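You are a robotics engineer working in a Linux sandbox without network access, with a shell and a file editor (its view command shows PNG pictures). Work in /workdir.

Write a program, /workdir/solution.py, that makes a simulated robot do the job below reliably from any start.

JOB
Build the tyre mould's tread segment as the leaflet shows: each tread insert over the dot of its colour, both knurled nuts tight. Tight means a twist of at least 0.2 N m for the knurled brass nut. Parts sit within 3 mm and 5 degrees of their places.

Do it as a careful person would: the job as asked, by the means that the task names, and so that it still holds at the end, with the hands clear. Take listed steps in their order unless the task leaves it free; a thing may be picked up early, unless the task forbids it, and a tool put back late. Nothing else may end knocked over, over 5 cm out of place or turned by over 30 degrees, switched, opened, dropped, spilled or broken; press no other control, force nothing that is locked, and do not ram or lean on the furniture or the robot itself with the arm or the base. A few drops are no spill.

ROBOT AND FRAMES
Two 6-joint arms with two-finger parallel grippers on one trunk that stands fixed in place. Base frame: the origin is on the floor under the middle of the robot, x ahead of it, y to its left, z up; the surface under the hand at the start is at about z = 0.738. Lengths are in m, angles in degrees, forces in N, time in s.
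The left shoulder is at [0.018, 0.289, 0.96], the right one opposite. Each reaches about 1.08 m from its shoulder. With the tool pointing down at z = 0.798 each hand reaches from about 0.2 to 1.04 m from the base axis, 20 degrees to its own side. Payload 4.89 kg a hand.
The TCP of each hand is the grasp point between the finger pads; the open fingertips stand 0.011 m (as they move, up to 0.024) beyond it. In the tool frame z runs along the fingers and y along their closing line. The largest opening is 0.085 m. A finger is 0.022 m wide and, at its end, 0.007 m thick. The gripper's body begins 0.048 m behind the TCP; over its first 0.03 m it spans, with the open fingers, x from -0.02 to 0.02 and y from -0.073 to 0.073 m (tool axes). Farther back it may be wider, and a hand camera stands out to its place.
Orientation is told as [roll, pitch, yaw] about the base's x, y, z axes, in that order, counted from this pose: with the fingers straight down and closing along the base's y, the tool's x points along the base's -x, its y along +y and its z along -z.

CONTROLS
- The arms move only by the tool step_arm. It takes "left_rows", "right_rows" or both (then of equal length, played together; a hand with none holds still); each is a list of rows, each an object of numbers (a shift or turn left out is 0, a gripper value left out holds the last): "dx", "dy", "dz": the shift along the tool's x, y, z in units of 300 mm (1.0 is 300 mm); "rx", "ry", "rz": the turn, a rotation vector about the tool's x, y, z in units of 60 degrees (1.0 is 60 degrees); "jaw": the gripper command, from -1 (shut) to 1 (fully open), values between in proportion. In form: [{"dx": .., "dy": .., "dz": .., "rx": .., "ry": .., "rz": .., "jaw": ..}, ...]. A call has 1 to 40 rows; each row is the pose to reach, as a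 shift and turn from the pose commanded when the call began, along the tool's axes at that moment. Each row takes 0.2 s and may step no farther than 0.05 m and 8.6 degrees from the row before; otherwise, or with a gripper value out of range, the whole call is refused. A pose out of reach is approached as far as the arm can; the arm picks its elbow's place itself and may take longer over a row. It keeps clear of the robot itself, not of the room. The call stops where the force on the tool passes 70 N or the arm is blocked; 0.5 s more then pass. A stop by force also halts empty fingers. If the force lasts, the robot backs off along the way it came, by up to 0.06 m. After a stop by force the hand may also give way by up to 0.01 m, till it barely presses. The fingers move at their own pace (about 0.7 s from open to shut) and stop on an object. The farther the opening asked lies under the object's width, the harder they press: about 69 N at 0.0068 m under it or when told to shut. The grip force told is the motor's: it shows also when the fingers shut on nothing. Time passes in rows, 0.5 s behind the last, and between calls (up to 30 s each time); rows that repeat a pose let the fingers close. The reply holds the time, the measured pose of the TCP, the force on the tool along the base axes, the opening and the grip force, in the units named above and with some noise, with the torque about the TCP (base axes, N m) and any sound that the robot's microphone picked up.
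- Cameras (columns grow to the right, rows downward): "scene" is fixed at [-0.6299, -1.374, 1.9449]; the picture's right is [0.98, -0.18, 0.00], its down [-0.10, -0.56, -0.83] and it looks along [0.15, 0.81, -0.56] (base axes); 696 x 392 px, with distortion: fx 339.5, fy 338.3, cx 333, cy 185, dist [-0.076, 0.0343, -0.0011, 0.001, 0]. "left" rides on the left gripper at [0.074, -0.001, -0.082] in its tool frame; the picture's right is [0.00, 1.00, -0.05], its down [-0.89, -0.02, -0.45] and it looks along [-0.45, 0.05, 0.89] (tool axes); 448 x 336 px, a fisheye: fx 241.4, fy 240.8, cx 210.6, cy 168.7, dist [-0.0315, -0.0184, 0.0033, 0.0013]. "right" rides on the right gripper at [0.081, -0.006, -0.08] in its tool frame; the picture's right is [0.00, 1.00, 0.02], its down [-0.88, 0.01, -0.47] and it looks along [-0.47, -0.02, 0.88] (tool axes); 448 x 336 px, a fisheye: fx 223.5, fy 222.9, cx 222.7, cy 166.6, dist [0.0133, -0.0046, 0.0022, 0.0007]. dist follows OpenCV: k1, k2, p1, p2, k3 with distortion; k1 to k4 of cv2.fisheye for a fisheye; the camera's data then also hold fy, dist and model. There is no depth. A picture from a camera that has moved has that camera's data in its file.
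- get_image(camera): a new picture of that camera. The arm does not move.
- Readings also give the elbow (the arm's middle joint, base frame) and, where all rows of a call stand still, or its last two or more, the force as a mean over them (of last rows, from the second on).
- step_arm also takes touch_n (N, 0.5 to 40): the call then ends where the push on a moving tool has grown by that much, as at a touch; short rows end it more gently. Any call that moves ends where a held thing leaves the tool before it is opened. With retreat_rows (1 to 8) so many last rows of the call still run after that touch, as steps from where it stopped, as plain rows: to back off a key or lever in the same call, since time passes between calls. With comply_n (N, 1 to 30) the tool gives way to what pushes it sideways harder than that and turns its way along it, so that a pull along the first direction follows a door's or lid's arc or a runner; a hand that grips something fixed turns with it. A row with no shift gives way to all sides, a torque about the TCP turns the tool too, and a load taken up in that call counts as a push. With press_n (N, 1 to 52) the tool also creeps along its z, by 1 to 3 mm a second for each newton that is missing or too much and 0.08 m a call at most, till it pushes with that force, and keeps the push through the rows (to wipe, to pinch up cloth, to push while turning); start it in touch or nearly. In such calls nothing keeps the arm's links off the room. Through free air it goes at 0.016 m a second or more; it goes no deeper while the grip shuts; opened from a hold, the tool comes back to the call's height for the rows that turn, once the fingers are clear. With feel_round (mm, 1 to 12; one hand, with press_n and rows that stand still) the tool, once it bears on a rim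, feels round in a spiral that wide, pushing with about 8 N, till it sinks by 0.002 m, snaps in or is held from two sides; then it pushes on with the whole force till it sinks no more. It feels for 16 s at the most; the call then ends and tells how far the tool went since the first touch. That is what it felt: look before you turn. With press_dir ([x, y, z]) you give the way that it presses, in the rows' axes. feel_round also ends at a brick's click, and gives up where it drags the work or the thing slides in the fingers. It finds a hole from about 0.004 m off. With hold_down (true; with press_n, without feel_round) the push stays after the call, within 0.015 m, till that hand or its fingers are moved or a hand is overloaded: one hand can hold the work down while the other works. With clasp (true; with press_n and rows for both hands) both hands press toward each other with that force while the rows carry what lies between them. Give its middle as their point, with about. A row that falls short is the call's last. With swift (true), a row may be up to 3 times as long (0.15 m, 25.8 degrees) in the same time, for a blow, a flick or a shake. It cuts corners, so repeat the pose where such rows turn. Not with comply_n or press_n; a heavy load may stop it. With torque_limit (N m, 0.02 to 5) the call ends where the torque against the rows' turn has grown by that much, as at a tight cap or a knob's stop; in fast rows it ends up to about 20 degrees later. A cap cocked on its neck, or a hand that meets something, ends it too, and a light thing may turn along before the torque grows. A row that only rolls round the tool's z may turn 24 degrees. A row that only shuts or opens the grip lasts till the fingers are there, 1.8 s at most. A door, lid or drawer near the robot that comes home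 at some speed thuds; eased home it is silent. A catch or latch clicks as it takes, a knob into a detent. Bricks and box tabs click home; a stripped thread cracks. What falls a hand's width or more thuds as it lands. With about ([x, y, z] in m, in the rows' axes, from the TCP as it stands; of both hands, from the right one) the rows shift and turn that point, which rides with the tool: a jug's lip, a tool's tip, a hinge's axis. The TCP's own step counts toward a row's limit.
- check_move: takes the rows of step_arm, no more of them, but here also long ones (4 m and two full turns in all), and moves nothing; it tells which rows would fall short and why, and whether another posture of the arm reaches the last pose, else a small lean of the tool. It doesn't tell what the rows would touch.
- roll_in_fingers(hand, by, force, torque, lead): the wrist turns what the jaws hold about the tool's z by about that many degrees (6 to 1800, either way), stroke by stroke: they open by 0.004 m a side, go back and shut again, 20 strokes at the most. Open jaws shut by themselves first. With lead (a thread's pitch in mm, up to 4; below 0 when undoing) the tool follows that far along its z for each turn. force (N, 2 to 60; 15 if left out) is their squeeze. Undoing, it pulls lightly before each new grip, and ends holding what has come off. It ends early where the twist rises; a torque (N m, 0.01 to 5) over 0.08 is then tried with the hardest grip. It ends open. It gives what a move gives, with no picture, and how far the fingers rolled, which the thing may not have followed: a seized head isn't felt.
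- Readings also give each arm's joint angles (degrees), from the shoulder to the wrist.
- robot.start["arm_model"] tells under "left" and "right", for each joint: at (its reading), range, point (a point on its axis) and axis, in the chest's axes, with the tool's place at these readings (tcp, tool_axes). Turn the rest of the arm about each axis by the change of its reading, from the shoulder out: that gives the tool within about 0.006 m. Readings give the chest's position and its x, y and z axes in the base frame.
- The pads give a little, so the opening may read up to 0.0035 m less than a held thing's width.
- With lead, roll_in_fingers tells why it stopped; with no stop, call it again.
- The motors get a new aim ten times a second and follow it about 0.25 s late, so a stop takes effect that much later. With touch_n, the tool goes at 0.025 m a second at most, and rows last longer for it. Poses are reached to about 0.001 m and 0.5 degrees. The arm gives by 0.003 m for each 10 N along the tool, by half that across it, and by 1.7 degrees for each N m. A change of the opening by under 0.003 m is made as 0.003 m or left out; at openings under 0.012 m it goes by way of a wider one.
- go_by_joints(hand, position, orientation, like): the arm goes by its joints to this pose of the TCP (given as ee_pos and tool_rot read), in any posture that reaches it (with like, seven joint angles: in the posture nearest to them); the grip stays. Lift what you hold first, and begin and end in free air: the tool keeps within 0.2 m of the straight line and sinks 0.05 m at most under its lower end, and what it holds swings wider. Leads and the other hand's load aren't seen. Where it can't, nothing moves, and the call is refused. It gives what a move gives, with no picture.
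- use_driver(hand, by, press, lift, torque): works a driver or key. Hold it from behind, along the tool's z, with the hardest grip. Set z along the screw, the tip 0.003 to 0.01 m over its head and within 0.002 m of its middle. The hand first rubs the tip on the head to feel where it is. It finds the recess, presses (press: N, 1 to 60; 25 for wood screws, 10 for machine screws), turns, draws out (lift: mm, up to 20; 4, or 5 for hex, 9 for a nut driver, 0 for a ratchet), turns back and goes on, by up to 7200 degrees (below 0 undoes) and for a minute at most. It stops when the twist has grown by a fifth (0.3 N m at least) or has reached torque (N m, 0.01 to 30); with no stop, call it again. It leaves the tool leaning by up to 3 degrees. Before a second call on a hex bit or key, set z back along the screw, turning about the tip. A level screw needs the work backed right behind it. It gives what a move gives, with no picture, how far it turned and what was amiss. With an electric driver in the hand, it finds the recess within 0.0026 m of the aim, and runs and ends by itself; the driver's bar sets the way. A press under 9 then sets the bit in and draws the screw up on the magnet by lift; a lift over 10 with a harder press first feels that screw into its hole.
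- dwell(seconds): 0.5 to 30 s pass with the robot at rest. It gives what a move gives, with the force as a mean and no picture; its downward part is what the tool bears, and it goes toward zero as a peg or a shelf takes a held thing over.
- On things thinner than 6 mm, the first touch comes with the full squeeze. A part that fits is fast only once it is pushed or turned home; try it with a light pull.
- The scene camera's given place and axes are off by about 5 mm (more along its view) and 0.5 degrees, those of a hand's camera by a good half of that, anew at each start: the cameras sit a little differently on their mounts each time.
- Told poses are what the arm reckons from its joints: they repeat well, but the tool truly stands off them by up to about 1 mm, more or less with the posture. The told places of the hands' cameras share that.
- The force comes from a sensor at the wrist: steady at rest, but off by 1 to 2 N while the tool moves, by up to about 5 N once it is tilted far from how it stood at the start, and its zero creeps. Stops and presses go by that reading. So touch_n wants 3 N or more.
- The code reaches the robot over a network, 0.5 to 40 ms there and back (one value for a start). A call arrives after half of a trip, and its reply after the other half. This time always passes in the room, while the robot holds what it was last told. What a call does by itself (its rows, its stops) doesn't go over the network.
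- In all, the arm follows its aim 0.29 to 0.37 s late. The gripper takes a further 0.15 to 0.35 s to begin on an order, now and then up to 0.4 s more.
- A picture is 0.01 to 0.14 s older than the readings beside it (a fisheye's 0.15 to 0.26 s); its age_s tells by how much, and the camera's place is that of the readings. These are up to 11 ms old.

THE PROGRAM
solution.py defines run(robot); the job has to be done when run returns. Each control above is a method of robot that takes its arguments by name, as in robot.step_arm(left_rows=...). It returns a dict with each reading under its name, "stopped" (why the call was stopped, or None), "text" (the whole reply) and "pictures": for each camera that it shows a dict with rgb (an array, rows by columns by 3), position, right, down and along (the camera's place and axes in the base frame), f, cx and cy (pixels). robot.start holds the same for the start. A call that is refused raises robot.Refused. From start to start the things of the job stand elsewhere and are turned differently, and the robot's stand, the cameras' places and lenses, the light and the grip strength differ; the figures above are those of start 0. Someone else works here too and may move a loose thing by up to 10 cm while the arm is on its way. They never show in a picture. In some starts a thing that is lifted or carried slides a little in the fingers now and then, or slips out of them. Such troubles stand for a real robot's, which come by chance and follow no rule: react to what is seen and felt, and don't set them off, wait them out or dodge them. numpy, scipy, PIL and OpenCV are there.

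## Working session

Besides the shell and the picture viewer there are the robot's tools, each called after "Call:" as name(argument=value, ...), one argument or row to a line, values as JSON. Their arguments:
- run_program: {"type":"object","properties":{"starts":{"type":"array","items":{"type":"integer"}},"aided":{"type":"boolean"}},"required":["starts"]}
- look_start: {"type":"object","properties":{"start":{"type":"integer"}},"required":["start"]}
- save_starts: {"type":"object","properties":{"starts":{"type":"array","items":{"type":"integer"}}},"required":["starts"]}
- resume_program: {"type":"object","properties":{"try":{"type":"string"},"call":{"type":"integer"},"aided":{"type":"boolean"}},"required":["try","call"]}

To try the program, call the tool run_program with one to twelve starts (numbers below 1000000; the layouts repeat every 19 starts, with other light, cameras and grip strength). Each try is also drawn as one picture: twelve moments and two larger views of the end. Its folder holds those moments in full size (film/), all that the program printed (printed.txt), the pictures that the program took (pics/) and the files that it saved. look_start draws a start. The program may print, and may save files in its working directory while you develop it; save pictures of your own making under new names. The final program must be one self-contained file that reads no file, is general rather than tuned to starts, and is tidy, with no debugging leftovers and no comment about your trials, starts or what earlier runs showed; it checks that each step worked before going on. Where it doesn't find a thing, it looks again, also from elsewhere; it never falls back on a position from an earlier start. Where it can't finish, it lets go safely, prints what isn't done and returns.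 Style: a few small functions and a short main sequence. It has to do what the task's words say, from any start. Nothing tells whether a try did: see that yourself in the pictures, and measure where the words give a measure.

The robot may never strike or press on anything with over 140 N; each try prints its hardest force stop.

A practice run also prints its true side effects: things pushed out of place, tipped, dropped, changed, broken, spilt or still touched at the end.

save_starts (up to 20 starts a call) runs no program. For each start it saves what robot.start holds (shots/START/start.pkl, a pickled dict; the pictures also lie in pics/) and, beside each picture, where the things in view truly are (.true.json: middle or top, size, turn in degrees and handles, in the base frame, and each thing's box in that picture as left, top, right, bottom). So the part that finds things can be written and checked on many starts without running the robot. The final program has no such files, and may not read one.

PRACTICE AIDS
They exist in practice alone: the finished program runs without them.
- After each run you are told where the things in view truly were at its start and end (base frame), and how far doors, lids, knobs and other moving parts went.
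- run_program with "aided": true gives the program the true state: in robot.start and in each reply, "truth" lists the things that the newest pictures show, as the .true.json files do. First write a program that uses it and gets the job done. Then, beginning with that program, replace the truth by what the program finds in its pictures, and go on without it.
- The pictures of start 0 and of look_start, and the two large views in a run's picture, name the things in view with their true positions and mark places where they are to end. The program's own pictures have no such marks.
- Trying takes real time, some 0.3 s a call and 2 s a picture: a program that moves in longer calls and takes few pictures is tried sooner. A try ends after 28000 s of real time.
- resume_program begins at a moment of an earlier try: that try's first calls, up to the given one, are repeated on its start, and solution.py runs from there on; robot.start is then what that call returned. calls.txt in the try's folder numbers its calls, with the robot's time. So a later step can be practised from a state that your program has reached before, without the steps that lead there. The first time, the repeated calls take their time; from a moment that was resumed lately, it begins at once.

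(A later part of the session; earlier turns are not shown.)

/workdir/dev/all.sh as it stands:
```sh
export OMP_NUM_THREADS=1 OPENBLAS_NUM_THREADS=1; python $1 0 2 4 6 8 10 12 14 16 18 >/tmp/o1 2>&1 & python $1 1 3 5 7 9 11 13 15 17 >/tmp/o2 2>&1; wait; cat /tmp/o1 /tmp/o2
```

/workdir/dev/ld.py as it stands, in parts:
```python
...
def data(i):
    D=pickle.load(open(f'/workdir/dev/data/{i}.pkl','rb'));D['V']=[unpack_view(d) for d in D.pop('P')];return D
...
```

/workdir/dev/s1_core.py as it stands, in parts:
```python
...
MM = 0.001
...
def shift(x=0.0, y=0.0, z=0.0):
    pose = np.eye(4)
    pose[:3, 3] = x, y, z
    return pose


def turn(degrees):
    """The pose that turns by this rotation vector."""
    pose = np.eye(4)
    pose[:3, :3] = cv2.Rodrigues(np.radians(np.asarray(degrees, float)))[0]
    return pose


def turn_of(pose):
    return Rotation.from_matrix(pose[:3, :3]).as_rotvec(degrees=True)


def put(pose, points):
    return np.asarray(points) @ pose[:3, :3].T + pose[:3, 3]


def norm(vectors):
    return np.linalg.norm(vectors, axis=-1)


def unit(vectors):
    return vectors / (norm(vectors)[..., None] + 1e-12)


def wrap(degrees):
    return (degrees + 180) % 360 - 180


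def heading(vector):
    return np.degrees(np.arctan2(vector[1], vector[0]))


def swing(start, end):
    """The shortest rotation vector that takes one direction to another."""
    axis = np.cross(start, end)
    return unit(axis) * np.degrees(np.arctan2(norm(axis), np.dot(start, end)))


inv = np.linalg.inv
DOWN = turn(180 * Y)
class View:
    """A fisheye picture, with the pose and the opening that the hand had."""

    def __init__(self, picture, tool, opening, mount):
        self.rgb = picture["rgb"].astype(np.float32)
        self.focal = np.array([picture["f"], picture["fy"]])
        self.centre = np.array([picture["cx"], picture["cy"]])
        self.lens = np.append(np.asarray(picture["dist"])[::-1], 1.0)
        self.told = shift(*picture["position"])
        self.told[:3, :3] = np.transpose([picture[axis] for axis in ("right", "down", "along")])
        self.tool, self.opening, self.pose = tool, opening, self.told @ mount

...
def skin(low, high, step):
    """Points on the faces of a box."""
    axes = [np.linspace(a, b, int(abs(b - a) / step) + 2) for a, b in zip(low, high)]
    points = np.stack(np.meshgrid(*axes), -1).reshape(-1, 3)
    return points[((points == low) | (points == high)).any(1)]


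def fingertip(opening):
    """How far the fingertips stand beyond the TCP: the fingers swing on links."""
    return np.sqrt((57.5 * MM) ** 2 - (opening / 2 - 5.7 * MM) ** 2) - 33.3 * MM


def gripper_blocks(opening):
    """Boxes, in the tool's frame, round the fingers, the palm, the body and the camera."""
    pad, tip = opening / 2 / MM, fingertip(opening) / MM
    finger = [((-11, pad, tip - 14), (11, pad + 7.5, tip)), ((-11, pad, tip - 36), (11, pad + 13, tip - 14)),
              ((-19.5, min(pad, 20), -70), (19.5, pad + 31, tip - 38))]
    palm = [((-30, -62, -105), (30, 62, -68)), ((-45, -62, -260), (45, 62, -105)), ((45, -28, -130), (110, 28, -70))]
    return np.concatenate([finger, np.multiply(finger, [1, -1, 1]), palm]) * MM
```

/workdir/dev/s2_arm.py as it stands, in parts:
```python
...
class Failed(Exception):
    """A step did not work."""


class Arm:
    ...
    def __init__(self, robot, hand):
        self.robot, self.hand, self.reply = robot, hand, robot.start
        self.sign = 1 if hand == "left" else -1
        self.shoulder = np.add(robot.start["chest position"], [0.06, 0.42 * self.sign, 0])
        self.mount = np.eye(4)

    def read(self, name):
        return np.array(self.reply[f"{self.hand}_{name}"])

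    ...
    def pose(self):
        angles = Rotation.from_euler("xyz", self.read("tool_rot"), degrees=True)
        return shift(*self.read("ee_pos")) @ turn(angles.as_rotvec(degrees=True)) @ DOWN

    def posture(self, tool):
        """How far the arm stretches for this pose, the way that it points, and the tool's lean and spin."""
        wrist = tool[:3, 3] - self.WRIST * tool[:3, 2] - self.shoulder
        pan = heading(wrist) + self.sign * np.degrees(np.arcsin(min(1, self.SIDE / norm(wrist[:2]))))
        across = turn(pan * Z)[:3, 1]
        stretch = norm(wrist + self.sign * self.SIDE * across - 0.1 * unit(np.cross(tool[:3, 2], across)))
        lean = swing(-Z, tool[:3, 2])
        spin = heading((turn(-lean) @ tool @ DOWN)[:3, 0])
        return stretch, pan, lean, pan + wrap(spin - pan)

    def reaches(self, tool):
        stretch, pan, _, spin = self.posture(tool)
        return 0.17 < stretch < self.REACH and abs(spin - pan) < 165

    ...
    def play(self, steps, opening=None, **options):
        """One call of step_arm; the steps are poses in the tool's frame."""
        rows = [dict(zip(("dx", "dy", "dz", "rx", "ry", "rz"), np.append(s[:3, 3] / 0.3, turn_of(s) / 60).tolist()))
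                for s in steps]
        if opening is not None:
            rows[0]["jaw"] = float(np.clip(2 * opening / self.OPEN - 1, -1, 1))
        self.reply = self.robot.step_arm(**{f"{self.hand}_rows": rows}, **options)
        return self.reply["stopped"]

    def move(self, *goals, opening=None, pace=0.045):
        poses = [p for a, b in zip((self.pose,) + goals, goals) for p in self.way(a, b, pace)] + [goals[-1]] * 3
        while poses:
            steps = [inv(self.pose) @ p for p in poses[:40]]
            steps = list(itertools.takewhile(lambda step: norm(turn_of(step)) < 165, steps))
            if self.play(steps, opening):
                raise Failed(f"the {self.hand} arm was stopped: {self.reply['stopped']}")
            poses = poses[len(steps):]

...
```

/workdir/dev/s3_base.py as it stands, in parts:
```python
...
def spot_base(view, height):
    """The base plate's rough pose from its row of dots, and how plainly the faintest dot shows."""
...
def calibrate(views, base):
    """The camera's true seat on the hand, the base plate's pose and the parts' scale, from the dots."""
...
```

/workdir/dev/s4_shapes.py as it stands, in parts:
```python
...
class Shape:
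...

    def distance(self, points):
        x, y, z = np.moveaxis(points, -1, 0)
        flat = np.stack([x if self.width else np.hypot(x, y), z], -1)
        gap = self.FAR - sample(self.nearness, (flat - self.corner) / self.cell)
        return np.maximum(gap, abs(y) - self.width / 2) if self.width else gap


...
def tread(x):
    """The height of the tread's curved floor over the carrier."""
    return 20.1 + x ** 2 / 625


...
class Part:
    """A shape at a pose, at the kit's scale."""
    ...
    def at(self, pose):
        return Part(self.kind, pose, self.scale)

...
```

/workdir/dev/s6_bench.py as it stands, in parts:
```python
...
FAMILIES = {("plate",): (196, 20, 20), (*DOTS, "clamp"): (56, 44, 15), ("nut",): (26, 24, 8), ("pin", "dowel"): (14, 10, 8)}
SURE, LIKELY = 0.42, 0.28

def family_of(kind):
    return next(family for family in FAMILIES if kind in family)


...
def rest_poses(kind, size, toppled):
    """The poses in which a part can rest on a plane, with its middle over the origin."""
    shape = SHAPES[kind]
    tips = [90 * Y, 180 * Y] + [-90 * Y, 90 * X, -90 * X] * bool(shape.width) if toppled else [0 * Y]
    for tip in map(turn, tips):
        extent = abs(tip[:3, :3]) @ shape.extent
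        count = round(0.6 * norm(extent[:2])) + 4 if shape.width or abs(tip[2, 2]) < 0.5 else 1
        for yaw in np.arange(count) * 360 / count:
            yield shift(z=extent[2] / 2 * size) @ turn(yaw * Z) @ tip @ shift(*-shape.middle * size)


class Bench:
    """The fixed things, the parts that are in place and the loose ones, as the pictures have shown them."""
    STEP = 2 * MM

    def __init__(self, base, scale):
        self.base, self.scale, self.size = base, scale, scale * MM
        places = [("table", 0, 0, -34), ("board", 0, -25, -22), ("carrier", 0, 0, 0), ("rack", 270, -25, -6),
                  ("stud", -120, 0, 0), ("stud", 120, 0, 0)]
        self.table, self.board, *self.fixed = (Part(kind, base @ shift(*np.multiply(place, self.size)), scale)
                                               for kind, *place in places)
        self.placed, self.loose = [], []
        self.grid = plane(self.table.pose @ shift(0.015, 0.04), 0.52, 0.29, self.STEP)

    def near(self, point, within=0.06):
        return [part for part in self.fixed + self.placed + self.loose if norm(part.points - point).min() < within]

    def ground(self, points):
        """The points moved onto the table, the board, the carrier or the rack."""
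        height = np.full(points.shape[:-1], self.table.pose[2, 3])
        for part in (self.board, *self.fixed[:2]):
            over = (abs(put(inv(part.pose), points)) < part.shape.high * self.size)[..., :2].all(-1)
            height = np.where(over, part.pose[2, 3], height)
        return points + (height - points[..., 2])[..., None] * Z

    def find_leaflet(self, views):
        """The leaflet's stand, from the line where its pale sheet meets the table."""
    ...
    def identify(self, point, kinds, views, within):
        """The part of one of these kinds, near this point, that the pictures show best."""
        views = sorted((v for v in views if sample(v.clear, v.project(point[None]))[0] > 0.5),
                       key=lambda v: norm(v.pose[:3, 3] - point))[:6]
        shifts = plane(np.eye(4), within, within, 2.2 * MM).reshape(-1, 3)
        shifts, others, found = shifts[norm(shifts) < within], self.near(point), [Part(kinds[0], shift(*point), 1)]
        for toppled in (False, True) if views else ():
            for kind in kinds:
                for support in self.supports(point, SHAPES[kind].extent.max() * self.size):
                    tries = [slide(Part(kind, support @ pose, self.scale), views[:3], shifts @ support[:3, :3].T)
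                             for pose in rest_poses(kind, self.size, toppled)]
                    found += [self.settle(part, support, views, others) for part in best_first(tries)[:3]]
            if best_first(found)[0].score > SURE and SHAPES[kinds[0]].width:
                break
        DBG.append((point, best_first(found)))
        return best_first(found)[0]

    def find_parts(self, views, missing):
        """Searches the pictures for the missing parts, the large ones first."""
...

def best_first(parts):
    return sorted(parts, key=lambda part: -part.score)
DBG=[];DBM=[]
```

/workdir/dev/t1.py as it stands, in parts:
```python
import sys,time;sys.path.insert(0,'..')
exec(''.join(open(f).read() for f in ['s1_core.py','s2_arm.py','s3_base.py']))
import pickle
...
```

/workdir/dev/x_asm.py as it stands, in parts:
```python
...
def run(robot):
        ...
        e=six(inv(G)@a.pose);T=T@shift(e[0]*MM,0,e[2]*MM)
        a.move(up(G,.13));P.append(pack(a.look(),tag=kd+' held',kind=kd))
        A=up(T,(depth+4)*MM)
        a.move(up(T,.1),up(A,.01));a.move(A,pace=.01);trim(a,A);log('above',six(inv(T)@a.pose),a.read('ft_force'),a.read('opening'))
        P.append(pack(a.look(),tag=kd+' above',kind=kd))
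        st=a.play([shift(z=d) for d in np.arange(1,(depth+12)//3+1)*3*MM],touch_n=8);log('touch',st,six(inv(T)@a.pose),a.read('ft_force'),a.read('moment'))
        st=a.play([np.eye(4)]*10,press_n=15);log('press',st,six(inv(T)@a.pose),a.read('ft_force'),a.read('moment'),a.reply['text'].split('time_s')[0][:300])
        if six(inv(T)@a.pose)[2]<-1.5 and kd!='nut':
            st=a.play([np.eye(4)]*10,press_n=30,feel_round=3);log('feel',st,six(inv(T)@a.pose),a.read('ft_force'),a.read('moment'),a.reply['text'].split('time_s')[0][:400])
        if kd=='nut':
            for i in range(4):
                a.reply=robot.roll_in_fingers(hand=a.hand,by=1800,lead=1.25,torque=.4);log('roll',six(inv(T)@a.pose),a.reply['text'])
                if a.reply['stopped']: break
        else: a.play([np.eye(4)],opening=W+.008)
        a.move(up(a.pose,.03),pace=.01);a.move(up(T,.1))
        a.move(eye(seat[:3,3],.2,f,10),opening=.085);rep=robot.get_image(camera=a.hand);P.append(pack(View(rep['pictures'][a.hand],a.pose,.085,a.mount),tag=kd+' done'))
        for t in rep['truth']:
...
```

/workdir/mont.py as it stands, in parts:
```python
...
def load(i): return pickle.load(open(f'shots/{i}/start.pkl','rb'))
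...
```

View /workdir/v/a.png

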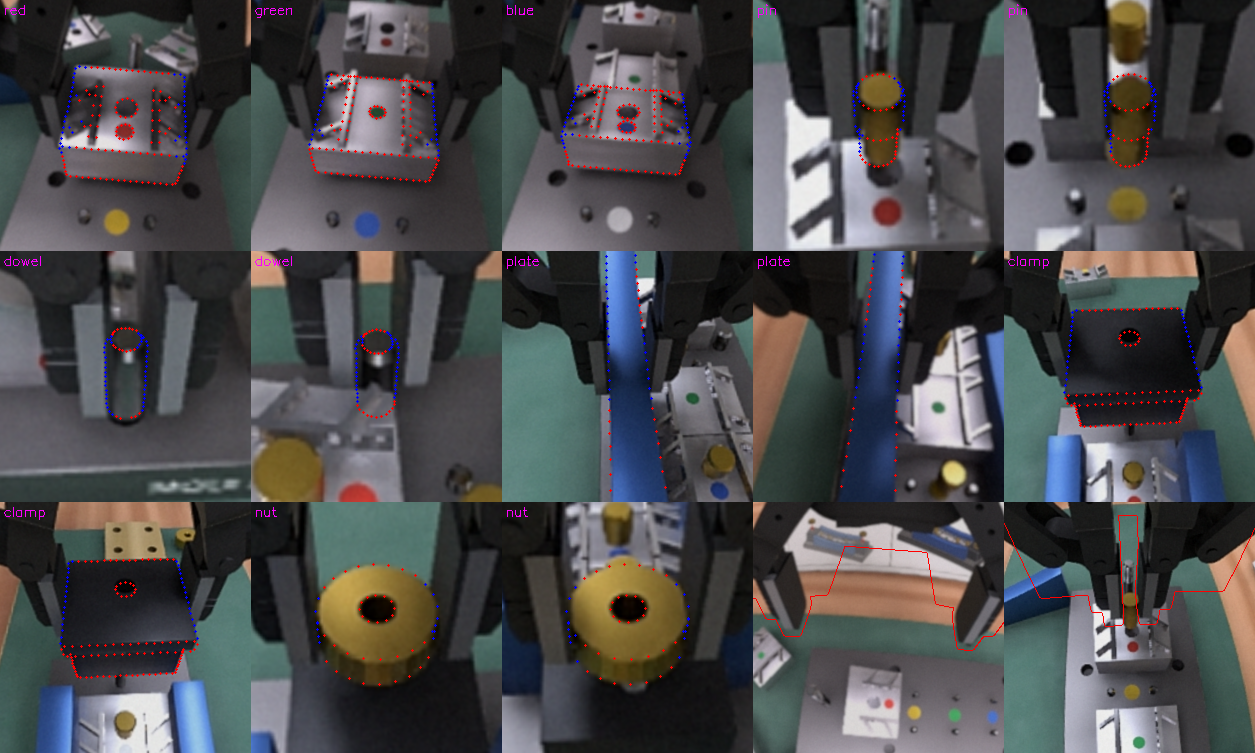

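```bash
cd /workdir/dev; python - <<'E'
s=open('s1_core.py').read()
a=s.index('def gripper_blocks')
s=s[:a]+'''def gripper_blocks(opening):
    """Boxes, in the tool's frame, round the fingers, the palm, the body and the camera."""
    pad, tip = opening / 2 / MM, fingertip(opening) / MM
    finger = [((-11, pad, tip - 14), (11, pad + 7.5, tip)), ((-11, pad, tip - 38), (11, pad + 13, tip - 14)),
              ((-19.5, min(pad, 20), -70), (19.5, pad + 31, tip - 38))]
    palm = [((-30, -62, -105), (30, 62, -68)), ((-45, -62, -260), (45, 62, -105)), ((45, -28, -130), (110, 28, -70))]
    return np.concatenate([finger, np.multiply(finger, [1, -1, 1]), palm]) * MM


@functools.lru_cache(maxsize=64)
def gripper_cloud(opening):
    return np.vstack([skin(low, high, norm(high - low) / 8) for low, high in gripper_blocks(opening)])


'''
s=s.replace('''    axis = np.cross(start, end)
    return''','''    axis = np.cross(start, end) + 1e-8 * Y
    return''')
s=s.replace('''    def __init__(self, picture, tool, opening, mount):''','''    def __init__(self, picture, tool, opening, frame, mount):''').replace('''        self.tool, self.opening, self.pose = tool, opening, self.told @ mount''','''        self.tool, self.opening, self.pose = tool, opening, frame @ self.told @ mount''')
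open('s1_core.py','w').write(s)
s=open('s6_bench.py').read()
s=s.replace('''    def ground(self, points):''','''    def gaps(self, points, but=None):
        """How far these points stay from each thing that is anywhere near."""
        middle, things = points.mean(0), [self.table, self.board, *self.fixed, *self.placed, *self.loose]
        reach = norm(points - middle).max() + 0.03
        return np.array([part.distance(points).min() for part in things if part is not but
                         and norm(part.middle - middle) < reach + norm(part.shape.extent) / 2 * part.size])

    def ground(self, points):''')
s=s.replace("        DBG.append((point, best_first(found)))\n","").replace("DBG=[];DBM=[]\n","\n")
open('s6_bench.py','w').write(s)
s=open('s4_shapes.py').read()
s=s.replace('''    def distance(self, points):
        return self.shape''','''    def likes(self, step=15):
        """The part in the poses that look the same."""
        spins = (0, 180) if self.kind == "plate" else (0,) if self.shape.width else range(0, 360, step)
        return [self.at(self.pose @ turn(spin * Z)) for spin in spins]

    def distance(self, points):
        return self.shape''')
open('s4_shapes.py','w').write(s)
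E
git mv s2_arm.py s7_arm.py 2>/dev/null || mv s2_arm.py s7_arm.py
cat > s7_arm.py <<'E'
# ---------------------------------------------------------------- the arms

class Failed(Exception):
    """A step did not work."""


class Arm:
    OPEN, WRIST, SIDE, REACH, MARGIN = 0.085, 0.242, 0.134, 0.805, 0.015

    def __init__(self, robot, hand):
        self.robot, self.hand, self.reply = robot, hand, robot.start
        self.sign = 1 if hand == "left" else -1
        self.shoulder = np.add(robot.start["chest position"], [0.06, 0.42 * self.sign, 0])
        self.home = shift(*self.shoulder + [0.29, 0.18 * self.sign, 0.04]) @ DOWN
        self.frame, self.mount = np.eye(4), np.eye(4)
        self.bench = self.other = self.held = None

    def read(self, name):
        return np.array(self.reply[f"{self.hand}_{name}"])

    @property
    def pose(self):
        angles = Rotation.from_euler("xyz", self.read("tool_rot"), degrees=True)
        return self.frame @ shift(*self.read("ee_pos")) @ turn(angles.as_rotvec(degrees=True)) @ DOWN

    @property
    def opening(self):
        return float(self.read("opening"))

    def view(self, reply):
        return View(reply["pictures"][self.hand], self.pose, self.opening, self.frame, self.mount)

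    def look(self):
        return self.view(self.robot.get_image(camera=self.hand))

    def posture(self, tool):
        """How far the arm stretches for this pose, the way that it points, and the tool's lean and spin."""
        wrist = tool[:3, 3] - self.WRIST * tool[:3, 2] - self.shoulder
        pan = heading(wrist) + self.sign * np.degrees(np.arcsin(min(1, self.SIDE / norm(wrist[:2]))))
        across = turn(pan * Z)[:3, 1]
        stretch = norm(wrist + self.sign * self.SIDE * across - 0.1 * unit(np.cross(tool[:3, 2], across)))
        lean = swing(-Z, tool[:3, 2])
        spin = heading((turn(-lean) @ tool @ DOWN)[:3, 0])
        return stretch, pan, lean, pan + wrap(spin - pan)

    def strain(self, tool):
        """How near this pose takes the wrist to the end of its range (0 to 1); infinite out of reach."""
        stretch, pan, _, spin = self.posture(tool)
        return ((spin - pan) / 170) ** 2 if 0.17 < stretch < self.REACH and abs(spin - pan) < 170 else np.inf

    def way(self, *stops):
        """Poses through the stops, a row apart, that turn the wrist through its free range."""
        for start, end in zip(stops, stops[1:]):
            a, b = (np.hstack([pose[:3, 3], *self.posture(pose)[2:]]) for pose in (start, end))
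            count = int(max(norm((b - a)[:3]) / 0.04, (norm((b - a)[3:6]) + abs(b - a)[6]) / 8) + 0.99)
            yield from (shift(*s[:3]) @ turn(s[3:6]) @ turn(s[6] * Z) @ DOWN for s in np.linspace(a, b, count + 1)[1:])
            yield from [end] * bool(count)

    def play(self, steps, opening=None, **options):
        """One call of step_arm; the steps are poses in the tool's frame."""
        rows = [dict(zip(("dx", "dy", "dz", "rx", "ry", "rz"), np.append(s[:3, 3] / 0.3, turn_of(s) / 60).tolist()))
                for s in steps]
        if opening is not None:
            rows[0]["jaw"] = float(np.clip(2 * opening / self.OPEN - 1, -1, 1))
        self.reply = self.robot.step_arm(**{f"{self.hand}_rows": rows}, **options)
        return self.reply["stopped"]

    def stay(self, rows=1, **options):
        return self.play([np.eye(4)] * rows, **options)

    def move(self, *goals, opening=None):
        poses = [*self.way(self.pose, *goals), goals[-1], goals[-1]]
        while poses:
            steps = [inv(self.pose) @ p for p in poses[:40]]
            steps = list(itertools.takewhile(lambda step: norm(turn_of(step)) < 165, steps))
            if self.play(steps, opening):
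                raise Failed(f"the {self.hand} arm was stopped: {self.reply['stopped']}")
            poses = poses[len(steps):]
        if norm((self.pose - goals[-1])[:3, 3]) > 0.01:
            raise Failed(f"the {self.hand} arm fell short")

    def creep(self, goal):
        """Goes slowly to the goal and stops at a touch; tells how far is left."""
        step = inv(self.pose) @ goal
        shares = np.linspace(0, 1, min(int(norm(step[:3, 3]) / (5 * MM)), 38) + 2)[1:]
        if not self.play([shift(*step[:3, 3] * s) @ turn(turn_of(step) * s) for s in shares], touch_n=5):
            whole = np.round((goal - self.pose)[:3, 3] / MM) * MM  # the motors aim at whole millimetres
            if 0 < norm(whole) < 4 * MM:
                self.play([inv(self.pose) @ shift(*whole) @ self.pose] * 2)
        return norm((goal - self.pose)[:3, 3])

    def cloud(self, tool, opening=None):
        """Points on the gripper and on what it holds."""
        held = [self.held.points] if self.held else []
        return put(tool, np.vstack([gripper_cloud(opening or self.opening), *held]))

    def hover(self, tool, opening=None):
        """The pose raised over the height of loose parts and clear of all else."""
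        tool = shift(z=max(0, self.bench.base[2, 3] + 0.04 - self.cloud(tool, opening)[:, 2].min())) @ tool
        while self.bench.gaps(self.cloud(tool, opening)).min() < self.MARGIN:
            tool = shift(z=5 * MM) @ tool
        return tool

    def travel(self, goal, opening=None):
        """Goes up, across as low as is safe, and down to a goal in free air."""
        wide = max(opening or 0, self.opening)
        ends = [self.hover(self.pose, wide), self.hover(goal, wide)]
        if ends[0][2, 3] > self.pose[2, 3] + 5 * MM:
            self.move(ends[0])
        height = min(end[2, 3] for end in ends)
        while any(self.bench.gaps(self.cloud(pose, wide)).min() < 0.8 * self.MARGIN for pose in self.finely(*ends)):
            height += 0.015
            ends = [shift(z=max(0, height - end[2, 3])) @ end for end in ends]
        self.move(*ends, goal, opening=opening)

    def finely(self, start, end):
        poses = [start, *self.way(start, end)]
        return [a + share * (b - a) for a, b in zip(poses, poses[1:]) for share in (0.33, 0.67, 1)]

    def park(self):
        if norm((self.pose - self.home)[:3, 3]) > 0.02:
            self.travel(self.home)


# ---------------------------------------------------------------- looking

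def look_at(arm, point, stance, spin=0, lean=0):
    """A list of one picture, or none, taken with the point at about this stance in the tool's frame."""
    arm.other.park()
    outward = unit(np.cross(point - arm.shoulder, Z))
    spin += heading(arm.bench.base[:, 1])
    choices = []
    for tip, more in itertools.product((0, 12, 24, 36, 48), (0, -40, 40)):
        ideal = shift(*point) @ turn(tip * outward) @ turn((spin + more) * Z) @ turn(lean * Y) @ DOWN @ inv(shift(*stance))
        tool = arm.hover(ideal, Arm.OPEN)
        choices.append((arm.strain(tool) + tip / 12 + abs(more) / 30 + (tool - ideal)[2, 3] / 0.02, tool))
    cost, tool = min(choices, key=lambda choice: choice[0])
    if np.isinf(cost):
        return []
    arm.travel(tool, Arm.OPEN)
    return [arm.look()]


def look_closely(arm, point):
    stances = (0.05, 0.085, 0.065), (-0.025, 0, 0.065), (0.05, -0.085, 0.065)
    return [view for stance in stances for view in look_at(arm, point, stance)]


def find_base(arms):
    """The carrier's rough pose, from the first pictures or from others taken high over the table."""
    views = [arm.view(arm.robot.start) for arm in arms]
    for arm, x in itertools.product(arms, (0.6, 0.75, 0.45)):
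        plain, base = max((spot_base(view, arm.shoulder[2] - 0.194) for view in views), key=lambda found: found[0])
        if plain > 15:
            return base
        arm.other.move(shift(z=0.05) @ arm.other.home)
        arm.move(shift(x, 0, arm.shoulder[2] + 0.09) @ DOWN)
        views = [arm.look()]
    raise Failed("the carrier was not found")


def find_bench(arms):
    """Finds the carrier and the leaflet, and how each camera sits on its hand."""
    bench = Bench(find_base(arms), 1.0)
    for arm in arms:
        arm.bench = arm.other.bench = bench
        stances = [(0.16, 0, 0), (0.09, 0, 25), (0.11, 0, -20), (0.1, -80, 0), (0.1, 0, 0), (0.1, 80, 0)][::arm.sign]
        views = [view for height, spin, lean in stances + [(0.1, 135 * arm.sign, 0)]
                 for view in look_at(arm, bench.base[:3, 3], (0.02, 0, height), spin, lean)]
        views += [view for y in (-0.15, 0.15) for view in look_at(arm, bench.base[:3, 3], (0.02, y, 0.18))]
        arm.mount, base, scale = calibrate(views, bench.base)
        if arm is arms[0]:
            bench = Bench(base, scale)
            bench.fixed.append(bench.find_leaflet(views))
        arm.frame = bench.base @ inv(base)
    return bench


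def survey(arms, missing):
    """Looks over the whole table for the missing parts, from other angles each time."""
    bench, views = arms[0].bench, []
    spin = next(bench.spins)
    for arm in sorted(arms, key=lambda arm: abs(arm.pose[1, 3])):
        for x, ys in ((0.03, (0.11, -0.03, -0.17)), (0.2, (-0.17, -0.03, 0.11)), (0.37, (0.22, 0.09, -0.04, -0.17))):
            for y in ys:
                views += look_at(arm, put(bench.base, [-x * arm.sign, y, -0.025]), (-0.01, 0, 0.18), spin, 15)
    bench.fixed[-1] = bench.find_leaflet(views)
    bench.find_parts(views, missing)


def locate(arms, kind, missing):
    """A loose part of this kind, just seen from close by."""
    bench = arms[0].bench
    for again in range(4):
        if again:
            survey(arms, missing)
        guesses = [part for part in bench.loose if part.kind == kind or again and part.kind in family_of(kind)]
        for guess in sorted(guesses, key=lambda part: (part.kind != kind) / 2 + bench.doubt(part) - part.score):
            arm = min(arms, key=lambda arm: norm(guess.middle - arm.shoulder))
            part = bench.revise(guess, look_closely(arm, guess.middle), missing)
            if part in bench.loose and part.kind == kind:
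                return part
    raise Lost(f"no loose {kind} was found")


class Lost(Failed):
    """A part is nowhere to be seen."""


E
python - <<'E'
s=open('s6_bench.py').read()
s=s.replace("self.placed, self.loose = [], []","self.placed, self.loose, self.tried, self.spins = [], [], [], itertools.cycle((0, 35, -35))")
s=s.replace('''

def best_first''','''
    def revise(self, guess, views, missing):
        """The part that closer pictures show in place of the guess; its neighbours are brought up to date too."""
        for old in [part for part in self.near(guess.middle) if part in self.loose and part is not guess] + [guess]:
            self.loose.remove(old)
            kinds = [kind for kind in family_of(old.kind) if kind == old.kind or kind in missing and old is guess]
            new = self.identify(old.middle, kinds, views, 9 * MM)
            self.loose += [new] if new.score > FAINT else [old] * (old is not guess)
        return new

    def doubt(self, part):
        """Grows with each try at the place where this part seems to lie."""
        return 0.2 * sum(norm(part.middle - point) < 0.015 for point in self.tried) + 0.1 * (abs(part.pose[2, 2]) < 0.7)


def best_first''').replace("SURE, LIKELY = 0.42, 0.28","SURE, LIKELY, FAINT = 0.42, 0.28, 0.22")
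open('s6_bench.py','w').write(s)
E
cat > s8_grip.py <<'E'
# ---------------------------------------------------------------- choosing grips

Grip = collections.namedtuple("Grip", "cost arm part hold width")
TIP_HEIGHTS = {**dict.fromkeys(DOTS, 8), "pin": 18, "dowel": 16, "plate": 23, "clamp": 22, "nut": 4}
SQUEEZE, SLACK = 8 * MM, 11 * MM


def resting(up):
    """The turn that lays a part on that one of its sides which faces away from this direction."""
    return turn(swing(np.sign(up) * (abs(up) == abs(up).max()), Z))


def holds(part):
    """The ways to hold the part from above: a cost, the tool's pose in the part's frame, and the width."""
    rest = resting(part.pose[2, :3])
    points, middle = put(rest, part.shape.points * part.size), put(rest, part.shape.middle * part.size)
    if rest[2, 2] > 0.5:
        middle, tips = 0 * middle, [TIP_HEIGHTS[part.kind] * part.size]
        ways = itertools.product(tips, (0, 180)[:3 - min(len(part.likes()), 2)], (0, -4, 4, -9, 9), (0, -14, 14, -28, 28))
    else:
        tips = {max(points[:, 2].min() + 2.2 * MM, points[:, 2].max() - depth * MM) for depth in (11, 20)}
        ways = itertools.product(tips, range(0, 360, 90), (0, -6, 6, -12, 12, -18, 18, -45, 45), (0,))
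    for tip, spin, aside, lean in ways:
        frame = shift(*middle[:2], tip) @ turn(spin * Z) @ shift(aside * MM)
        local = put(inv(frame), points)
        between = local[(abs(local[:, 0]) < 11 * MM) & (local[:, 2] > MM)]
        if len(between) and np.ptp(between[:, 0]) > 8.5 * MM and np.ptp(between[:, 1]) < 0.06:
            width, pivot = np.ptp(between[:, 1]), 11 * MM * (np.cos(np.radians(lean)) + abs(np.sin(np.radians(lean))))
            tool = frame @ shift(0, between[:, 1].min() + width / 2, pivot) @ turn(lean * Y) @ DOWN
            cost = abs(aside) ** 0.5 + abs(lean) / 3 + 20 * MM / between[:, 2].max()
            yield cost, inv(rest) @ tool @ shift(z=11 * MM - fingertip(width)), width


def trouble(arm, tool, width, but=None):
    """What speaks against opening the fingers at this pose: reach, and things close to the gripper."""
    strain = arm.strain(tool)
    gaps = arm.bench.gaps(put(tool, gripper_cloud(round(width + SLACK, 3))), but) / MM if strain < np.inf else np.zeros(1)
    return 2 * strain + (np.maximum(7 - gaps, 0) ** 3).sum() / 10 if gaps.min() > 0.2 else np.inf


def grips(arm, part):
    """For each way to hold the part, the best grip of this arm."""
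    likes = part.likes()
    if not part.shape.width and abs(part.pose[2, 2]) < 0.7:
        likes = [part.at(part.pose @ turn(heading(part.pose[2]) * Z))]
    elif abs(part.pose[2, 2]) < 0.7:
        likes = [part]
    return [min((Grip(cost + trouble(arm, like.pose @ hold, width, part), arm, like, hold, width) for like in likes),
                key=lambda grip: grip.cost) for cost, hold, width in holds(likes[0])]


def meeting(take, give):
    """The two tools' poses for passing a part from one grip to the other in the air; None if they would touch."""
    bench, sign = take.arm.bench, take.arm.sign
    for like in take.part.at(np.eye(4)).likes(90):
        first, second = take.hold, like.pose @ give.hold
        part = shift(max(bench.base[0, 3] - 0.1, 0.42), 0, bench.base[2, 3] + 0.1)
        part[:3, :3] = Rotation.align_vectors([-sign * Y - Z, sign * Y - Z], [first[:3, 2], second[:3, 2]])[0].as_matrix()
        tools = [part @ shift(*-like.middle) @ hold for hold in (first, second)]
        points = put(inv(second) @ first, gripper_cloud(round(take.width + SLACK, 3)))[:, None]
        blocks = gripper_blocks(give.width + SLACK)
        apart = norm(np.maximum(abs(points - blocks.mean(1)) - np.ptp(blocks, axis=1) / 2, 0)).min()
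        if apart > 3 * MM and take.arm.strain(tools[0]) + give.arm.strain(tools[1]) < 1:
            return tools


def plan(arms, part, goal):
    """The grip that takes the part, the grip that sets it at the goal and, if they differ, where the hands meet."""
    takes, gives = ({arm: grips(arm, thing) for arm in arms} for thing in (part, goal))
    if resting(part.pose[2, :3])[2] @ resting(goal.pose[2, :3])[2] > 0.5:
        pairs = [pair for arm in arms for pair in zip(takes[arm], gives[arm])]
    else:
        pairs = [pair for arm in arms for pair in itertools.product(takes[arm], gives[arm.other])]
    pairs = [pair for pair in pairs if pair[0].cost + pair[1].cost < np.inf]
    for take, give in sorted(pairs, key=lambda p: p[0].cost + p[1].cost + 8 * norm(part.middle - p[0].arm.shoulder)):
        tools = take.arm is not give.arm and meeting(take, give)
        if take.arm is give.arm or tools:
            return take, give, tools
    raise Failed(f"there is no way to grip the {part.kind}")


def free_place(arm, part):
    """The part, on the side that is now under it, at the roomiest place on the felt that the arm reaches."""
    bench, rest = arm.bench, resting(part.pose[2, :3])
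    flat = part.at(rest)
    rest = shift(*-flat.middle[:2], -flat.points[:, 2].min()) @ rest
    places = [part.at(bench.board.pose @ shift(x * bench.size, y * bench.size) @ rest)
              for x in range(-260, 261, 20) for y in (-82, -20, 40)]
    places = [place for place in places if arm.strain(shift(*place.middle) @ DOWN) < np.inf]
    things = np.vstack([thing.points for thing in bench.fixed + bench.loose])
    return max(places, key=lambda place: (bench.gaps(place.points).min() > -MM, norm(things - place.middle).min()))


# ---------------------------------------------------------------- handling parts

def grasp(grip, tool):
    """Feels the way to the tool's pose and shuts the fingers on the part."""
    arm = grip.arm
    if arm.creep(tool) > 2.5 * MM:
        raise Failed(f"the fingers met something on their way to the {grip.part.kind}")
    miss = inv(arm.pose) @ tool
    arm.stay(opening=grip.width - SQUEEZE)
    if not -2.5 * MM < arm.opening - grip.width < 1.3 * MM + 0.02 * grip.width:
        arm.stay(opening=max(arm.opening, grip.width) + SLACK)
        raise Failed(f"the fingers did not find the {grip.part.kind}")
    arm.held = grip.part.at(shift(miss[0, 3], 0, miss[2, 3]) @ inv(grip.hold))


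def release(arm):
    arm.stay(opening=arm.opening + 0.8 * SLACK)
    arm.held = None


def pick(grip, part):
    arm, tool = grip.arm, grip.part.pose @ grip.hold
    arm.other.park()
    arm.travel(arm.hover(tool @ shift(z=-0.06), grip.width + SLACK), grip.width + SLACK)
    arm.bench.tried.append(part.middle)
    grasp(grip, tool)
    arm.bench.loose.remove(part)


def hand_over(take, give, tools):
    """Passes the part to the other hand, which grips it from another side."""
    take.arm.travel(tools[0])
    give.arm.travel(tools[1] @ shift(z=-0.06), give.width + SLACK)
    grasp(give, take.arm.pose @ inv(tools[0]) @ tools[1])
    release(take.arm)
    take.arm.creep(take.arm.pose @ shift(z=-0.05))
    take.arm.park()


def check_hold(arm):
    """Looks whether the part has slid in the fingers, and takes note of where it is now."""
    view = arm.look()
    part, axes = arm.held.at(view.tool @ arm.held.pose), view.tool[:3, :3]
    seen = fit(part, [view], [2, 0.3, 2, 0.2, 3, 0.2], axes)
    return part, seen


def seat(arm, step):
    """Sets the held part over its place, presses it home, and feels round for the way in if it sticks."""
    arm.travel(arm.hover(step.entry @ inv(arm.held.pose)))
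    check_hold(arm)
    home, entry = step.part.pose @ inv(arm.held.pose), step.entry @ inv(arm.held.pose)
    if arm.creep(entry) > 4 * MM:
        raise Failed(f"something is in the way of the {step.part.kind}")
    arm.creep(shift(z=(arm.pose - home)[2, 3]) @ home)
    if step.part.kind == "nut":
        return tighten(arm, home)
    arm.creep(home)
    for options in ({"press_n": 14}, {"press_n": 25, "feel_round": 4}):
        arm.stay(6, press_dir=(-arm.pose[2, :3]).tolist(), **options)
        if abs(arm.pose - home)[2, 3] < 2.5 * MM:
            return release(arm)
    raise Failed(f"the {step.part.kind} did not go home")


def tighten(arm, home):
    """Runs the nut down its stud until the wrist feels the torque."""
    arm.creep(home)
    arm.stay(6, press_n=8)
    arm.held = None
    for _ in range(6):
        arm.reply = arm.robot.roll_in_fingers(hand=arm.hand, by=1800, lead=1.25, torque=0.4)
        if "torque asked" in str(arm.reply["stopped"]):
            return
    raise Failed("the nut did not come tight")


def set_down(arm, place):
    """Puts the held part down on the felt."""
    tools = [shift(*place.middle) @ turn(yaw * Z) @ shift(*-place.middle) @ place.pose @ inv(arm.held.pose)
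             for yaw in (0, 180)]
    tool = min(tools, key=arm.strain)
    arm.travel(arm.hover(tool))
    arm.creep(shift(z=-3 * MM) @ tool)
    arm.bench.loose.append(arm.held.at(arm.pose @ arm.held.pose))
    release(arm)


def confirm(arm, goal):
    """Looks whether the part sits in its place."""
    bench = arm.bench
    others = bench.near(goal.middle)
    bench.placed.append(goal)
    views = look_closely(arm, goal.middle)
    return goal, fit(goal, views, [2, 2, 2, 2, 2, 2], others=others)


E
cat > s9_main.py <<'E'
# ---------------------------------------------------------------- the job

Step = collections.namedtuple("Step", "part entry")


def leaflet_steps(bench):
    """Each part in its place, in the leaflet's order, with the pose from which it goes in."""
    def step(kind, place, entry, yaw=0):
        pose, entry = (bench.base @ shift(*np.multiply(at, bench.size)) @ turn(yaw * Z) for at in (place, np.add(place, entry)))
        return Step(Part(kind, pose, bench.scale), entry)

    return ([step(colour, (x, 0, 0), (2, 0, 12)) for colour, x in DOTS.items()]
            + [step("pin", (x, 0, tread(x) - 10.6), (0, 0, 16)) for x in DOTS.values() if x]
            + [step("dowel", (x, y, -12.3), (0, 0, 16)) for x in (-60, 60) for y in (37, -37)]
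            + [step("plate", (0, y, 0), (0, y / 15, 20)) for y in (37, -37)]
            + [step("clamp", (x, 0, 0), (0, 0, 58), 180 * (x < 0)) for x in (-120, 120)]
            + [step("nut", (x, 0, 44.8), (0, 0, 13)) for x in (-120, 120)])


def mount(arms, step, missing):
    part = locate(arms, step.part.kind, missing)
    take, give, tools = plan(arms, part, step.part)
    pick(take, part)
    if tools:
        hand_over(take, give, tools)
    seat(give.arm, step)
    confirm(give.arm, step.part)


def let_go(arms):
    for arm in sorted(arms, key=lambda arm: bool(arm.held)):
        if arm.held and arm.read("finger_force") > 10:
            set_down(arm, free_place(arm, arm.held.at(DOWN @ arm.held.pose)))
        arm.held = None
        arm.park()


def run(robot):
    arms = left, right = Arm(robot, "left"), Arm(robot, "right")
    left.other, right.other = right, left
    steps = leaflet_steps(find_bench(arms))
    while steps:
        for _ in range(4):
            try:
                mount(arms, steps[0], [step.part.kind for step in steps])
                break
            except (Failed, robot.Refused) as trouble:
                print(trouble)
                let_go(arms)
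        steps.pop(0)
    let_go(arms)
E
python - <<'E'
s=open('s6_bench.py').read()
s=s.replace('''tips = [90 * Y, 180 * Y] + [-90 * Y''','''tips = [90 * Y] + [180 * Y] * (kind != "dowel") + [-90 * Y''')
open('s6_bench.py','w').write(s)
E
cat > t21.py <<'E'
from ld import *
cv2.setNumThreads(1)
class Rb:
    def __init__(s,i): s.start=pickle.load(open(f'../shots/{i}/start.pkl','rb'))
def setup(i):
    D=data(i);b=Bench(D['B'],D['k']);F,lf=pickle.load(open(f'data/fit{i}.pkl','rb'))
    b.loose=[Part(kd,T if kd!='dowel' or T[2,2]>-.5 else T@shift(z=28*D['k']*MM)@DOWN,D['k']) for kd,T,_,_ in F];b.fixed.append(Part('leaflet',lf,1))
    r=Rb(i);arms=L,R=Arm(r,'left'),Arm(r,'right');L.other,R.other=R,L;L.bench=R.bench=b
    return D,b,arms
if __name__=='__main__':
  for i in map(int,sys.argv[1:]):
    D,b,arms=setup(i);out=[];t0=time.time()
    lf=b.find_leaflet([v for v in D['V'] if v.tag=='cal' and v.hand=='left']);e=inv(b.fixed[-1].pose)@lf.pose
    if norm(e[:3,3])>.012 or norm(turn_of(e))>2: out.append(f'leaf {(e[:2,3]*1000).round()} {turn_of(e)[2]:.0f}')
    for st in leaflet_steps(b):
        P=[p for p in b.loose if p.kind==st.part.kind]
        if P:
            p=P[0]
            try:
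                take,give,tools=plan(arms,p,st.part);lean=np.degrees(np.arccos(-give.hold[2,2]*.99999))
                if take.cost>12 or give.cost>24 or lean>1 or tools: out.append(f'{p.kind} {take.arm.hand[0]} {take.cost:.0f}/{give.cost:.0f} l{lean:.0f}'+' H'*bool(tools))
            except Failed as e: out.append('NO '+p.kind)
            b.loose.remove(p)
        b.placed.append(st.part)
    print(i,f'{time.time()-t0:.0f}s',out,flush=True)
E
bash all.sh t21.py
```

```text
Traceback (most recent call last):
  File "/workdir/dev/t21.py", line 1, in <module>
    from ld import *
  File "/workdir/dev/ld.py", line 3, in <module>
    for f in sorted(glob.glob('/workdir/dev/s[0-9]*.py')): exec(compile(open(f).read(),f,'exec'))
                                                           ~~~~^^^^^^^^^^^^^^^^^^^^^^^^^^^^^^^^^^
  File "/workdir/dev/s8_grip.py", line 3, in <module>
    Grip = collections.namedtuple("Grip", "cost arm part hold width")
           ^^^^^^^^^^^
NameError: name 'collections' is not defined. Did you forget to import 'collections'?
Traceback (most recent call last):
  File "/workdir/dev/t21.py", line 1, in <module>
    from ld import *
  File "/workdir/dev/ld.py", line 3, in <module>
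    for f in sorted(glob.glob('/workdir/dev/s[0-9]*.py')): exec(compile(open(f).read(),f,'exec'))
                                                           ~~~~^^^^^^^^^^^^^^^^^^^^^^^^^^^^^^^^^^
  File "/workdir/dev/s8_grip.py", line 3, in <module>
    Grip = collections.namedtuple("Grip", "cost arm part hold width")
           ^^^^^^^^^^^
NameError: name 'collections' is not defined. Did you forget to import 'collections'?
```

```bash
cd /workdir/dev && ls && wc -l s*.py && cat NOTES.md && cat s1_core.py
```

```text
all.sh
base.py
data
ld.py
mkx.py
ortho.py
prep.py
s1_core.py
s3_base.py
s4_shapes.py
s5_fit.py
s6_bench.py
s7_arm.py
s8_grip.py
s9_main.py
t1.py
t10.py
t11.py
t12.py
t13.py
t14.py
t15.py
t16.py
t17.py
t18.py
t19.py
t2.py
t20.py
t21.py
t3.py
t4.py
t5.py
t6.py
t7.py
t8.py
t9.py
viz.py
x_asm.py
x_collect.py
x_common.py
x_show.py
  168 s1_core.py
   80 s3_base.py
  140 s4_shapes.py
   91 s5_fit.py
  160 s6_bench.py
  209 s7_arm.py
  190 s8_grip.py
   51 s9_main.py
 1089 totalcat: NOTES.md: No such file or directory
```

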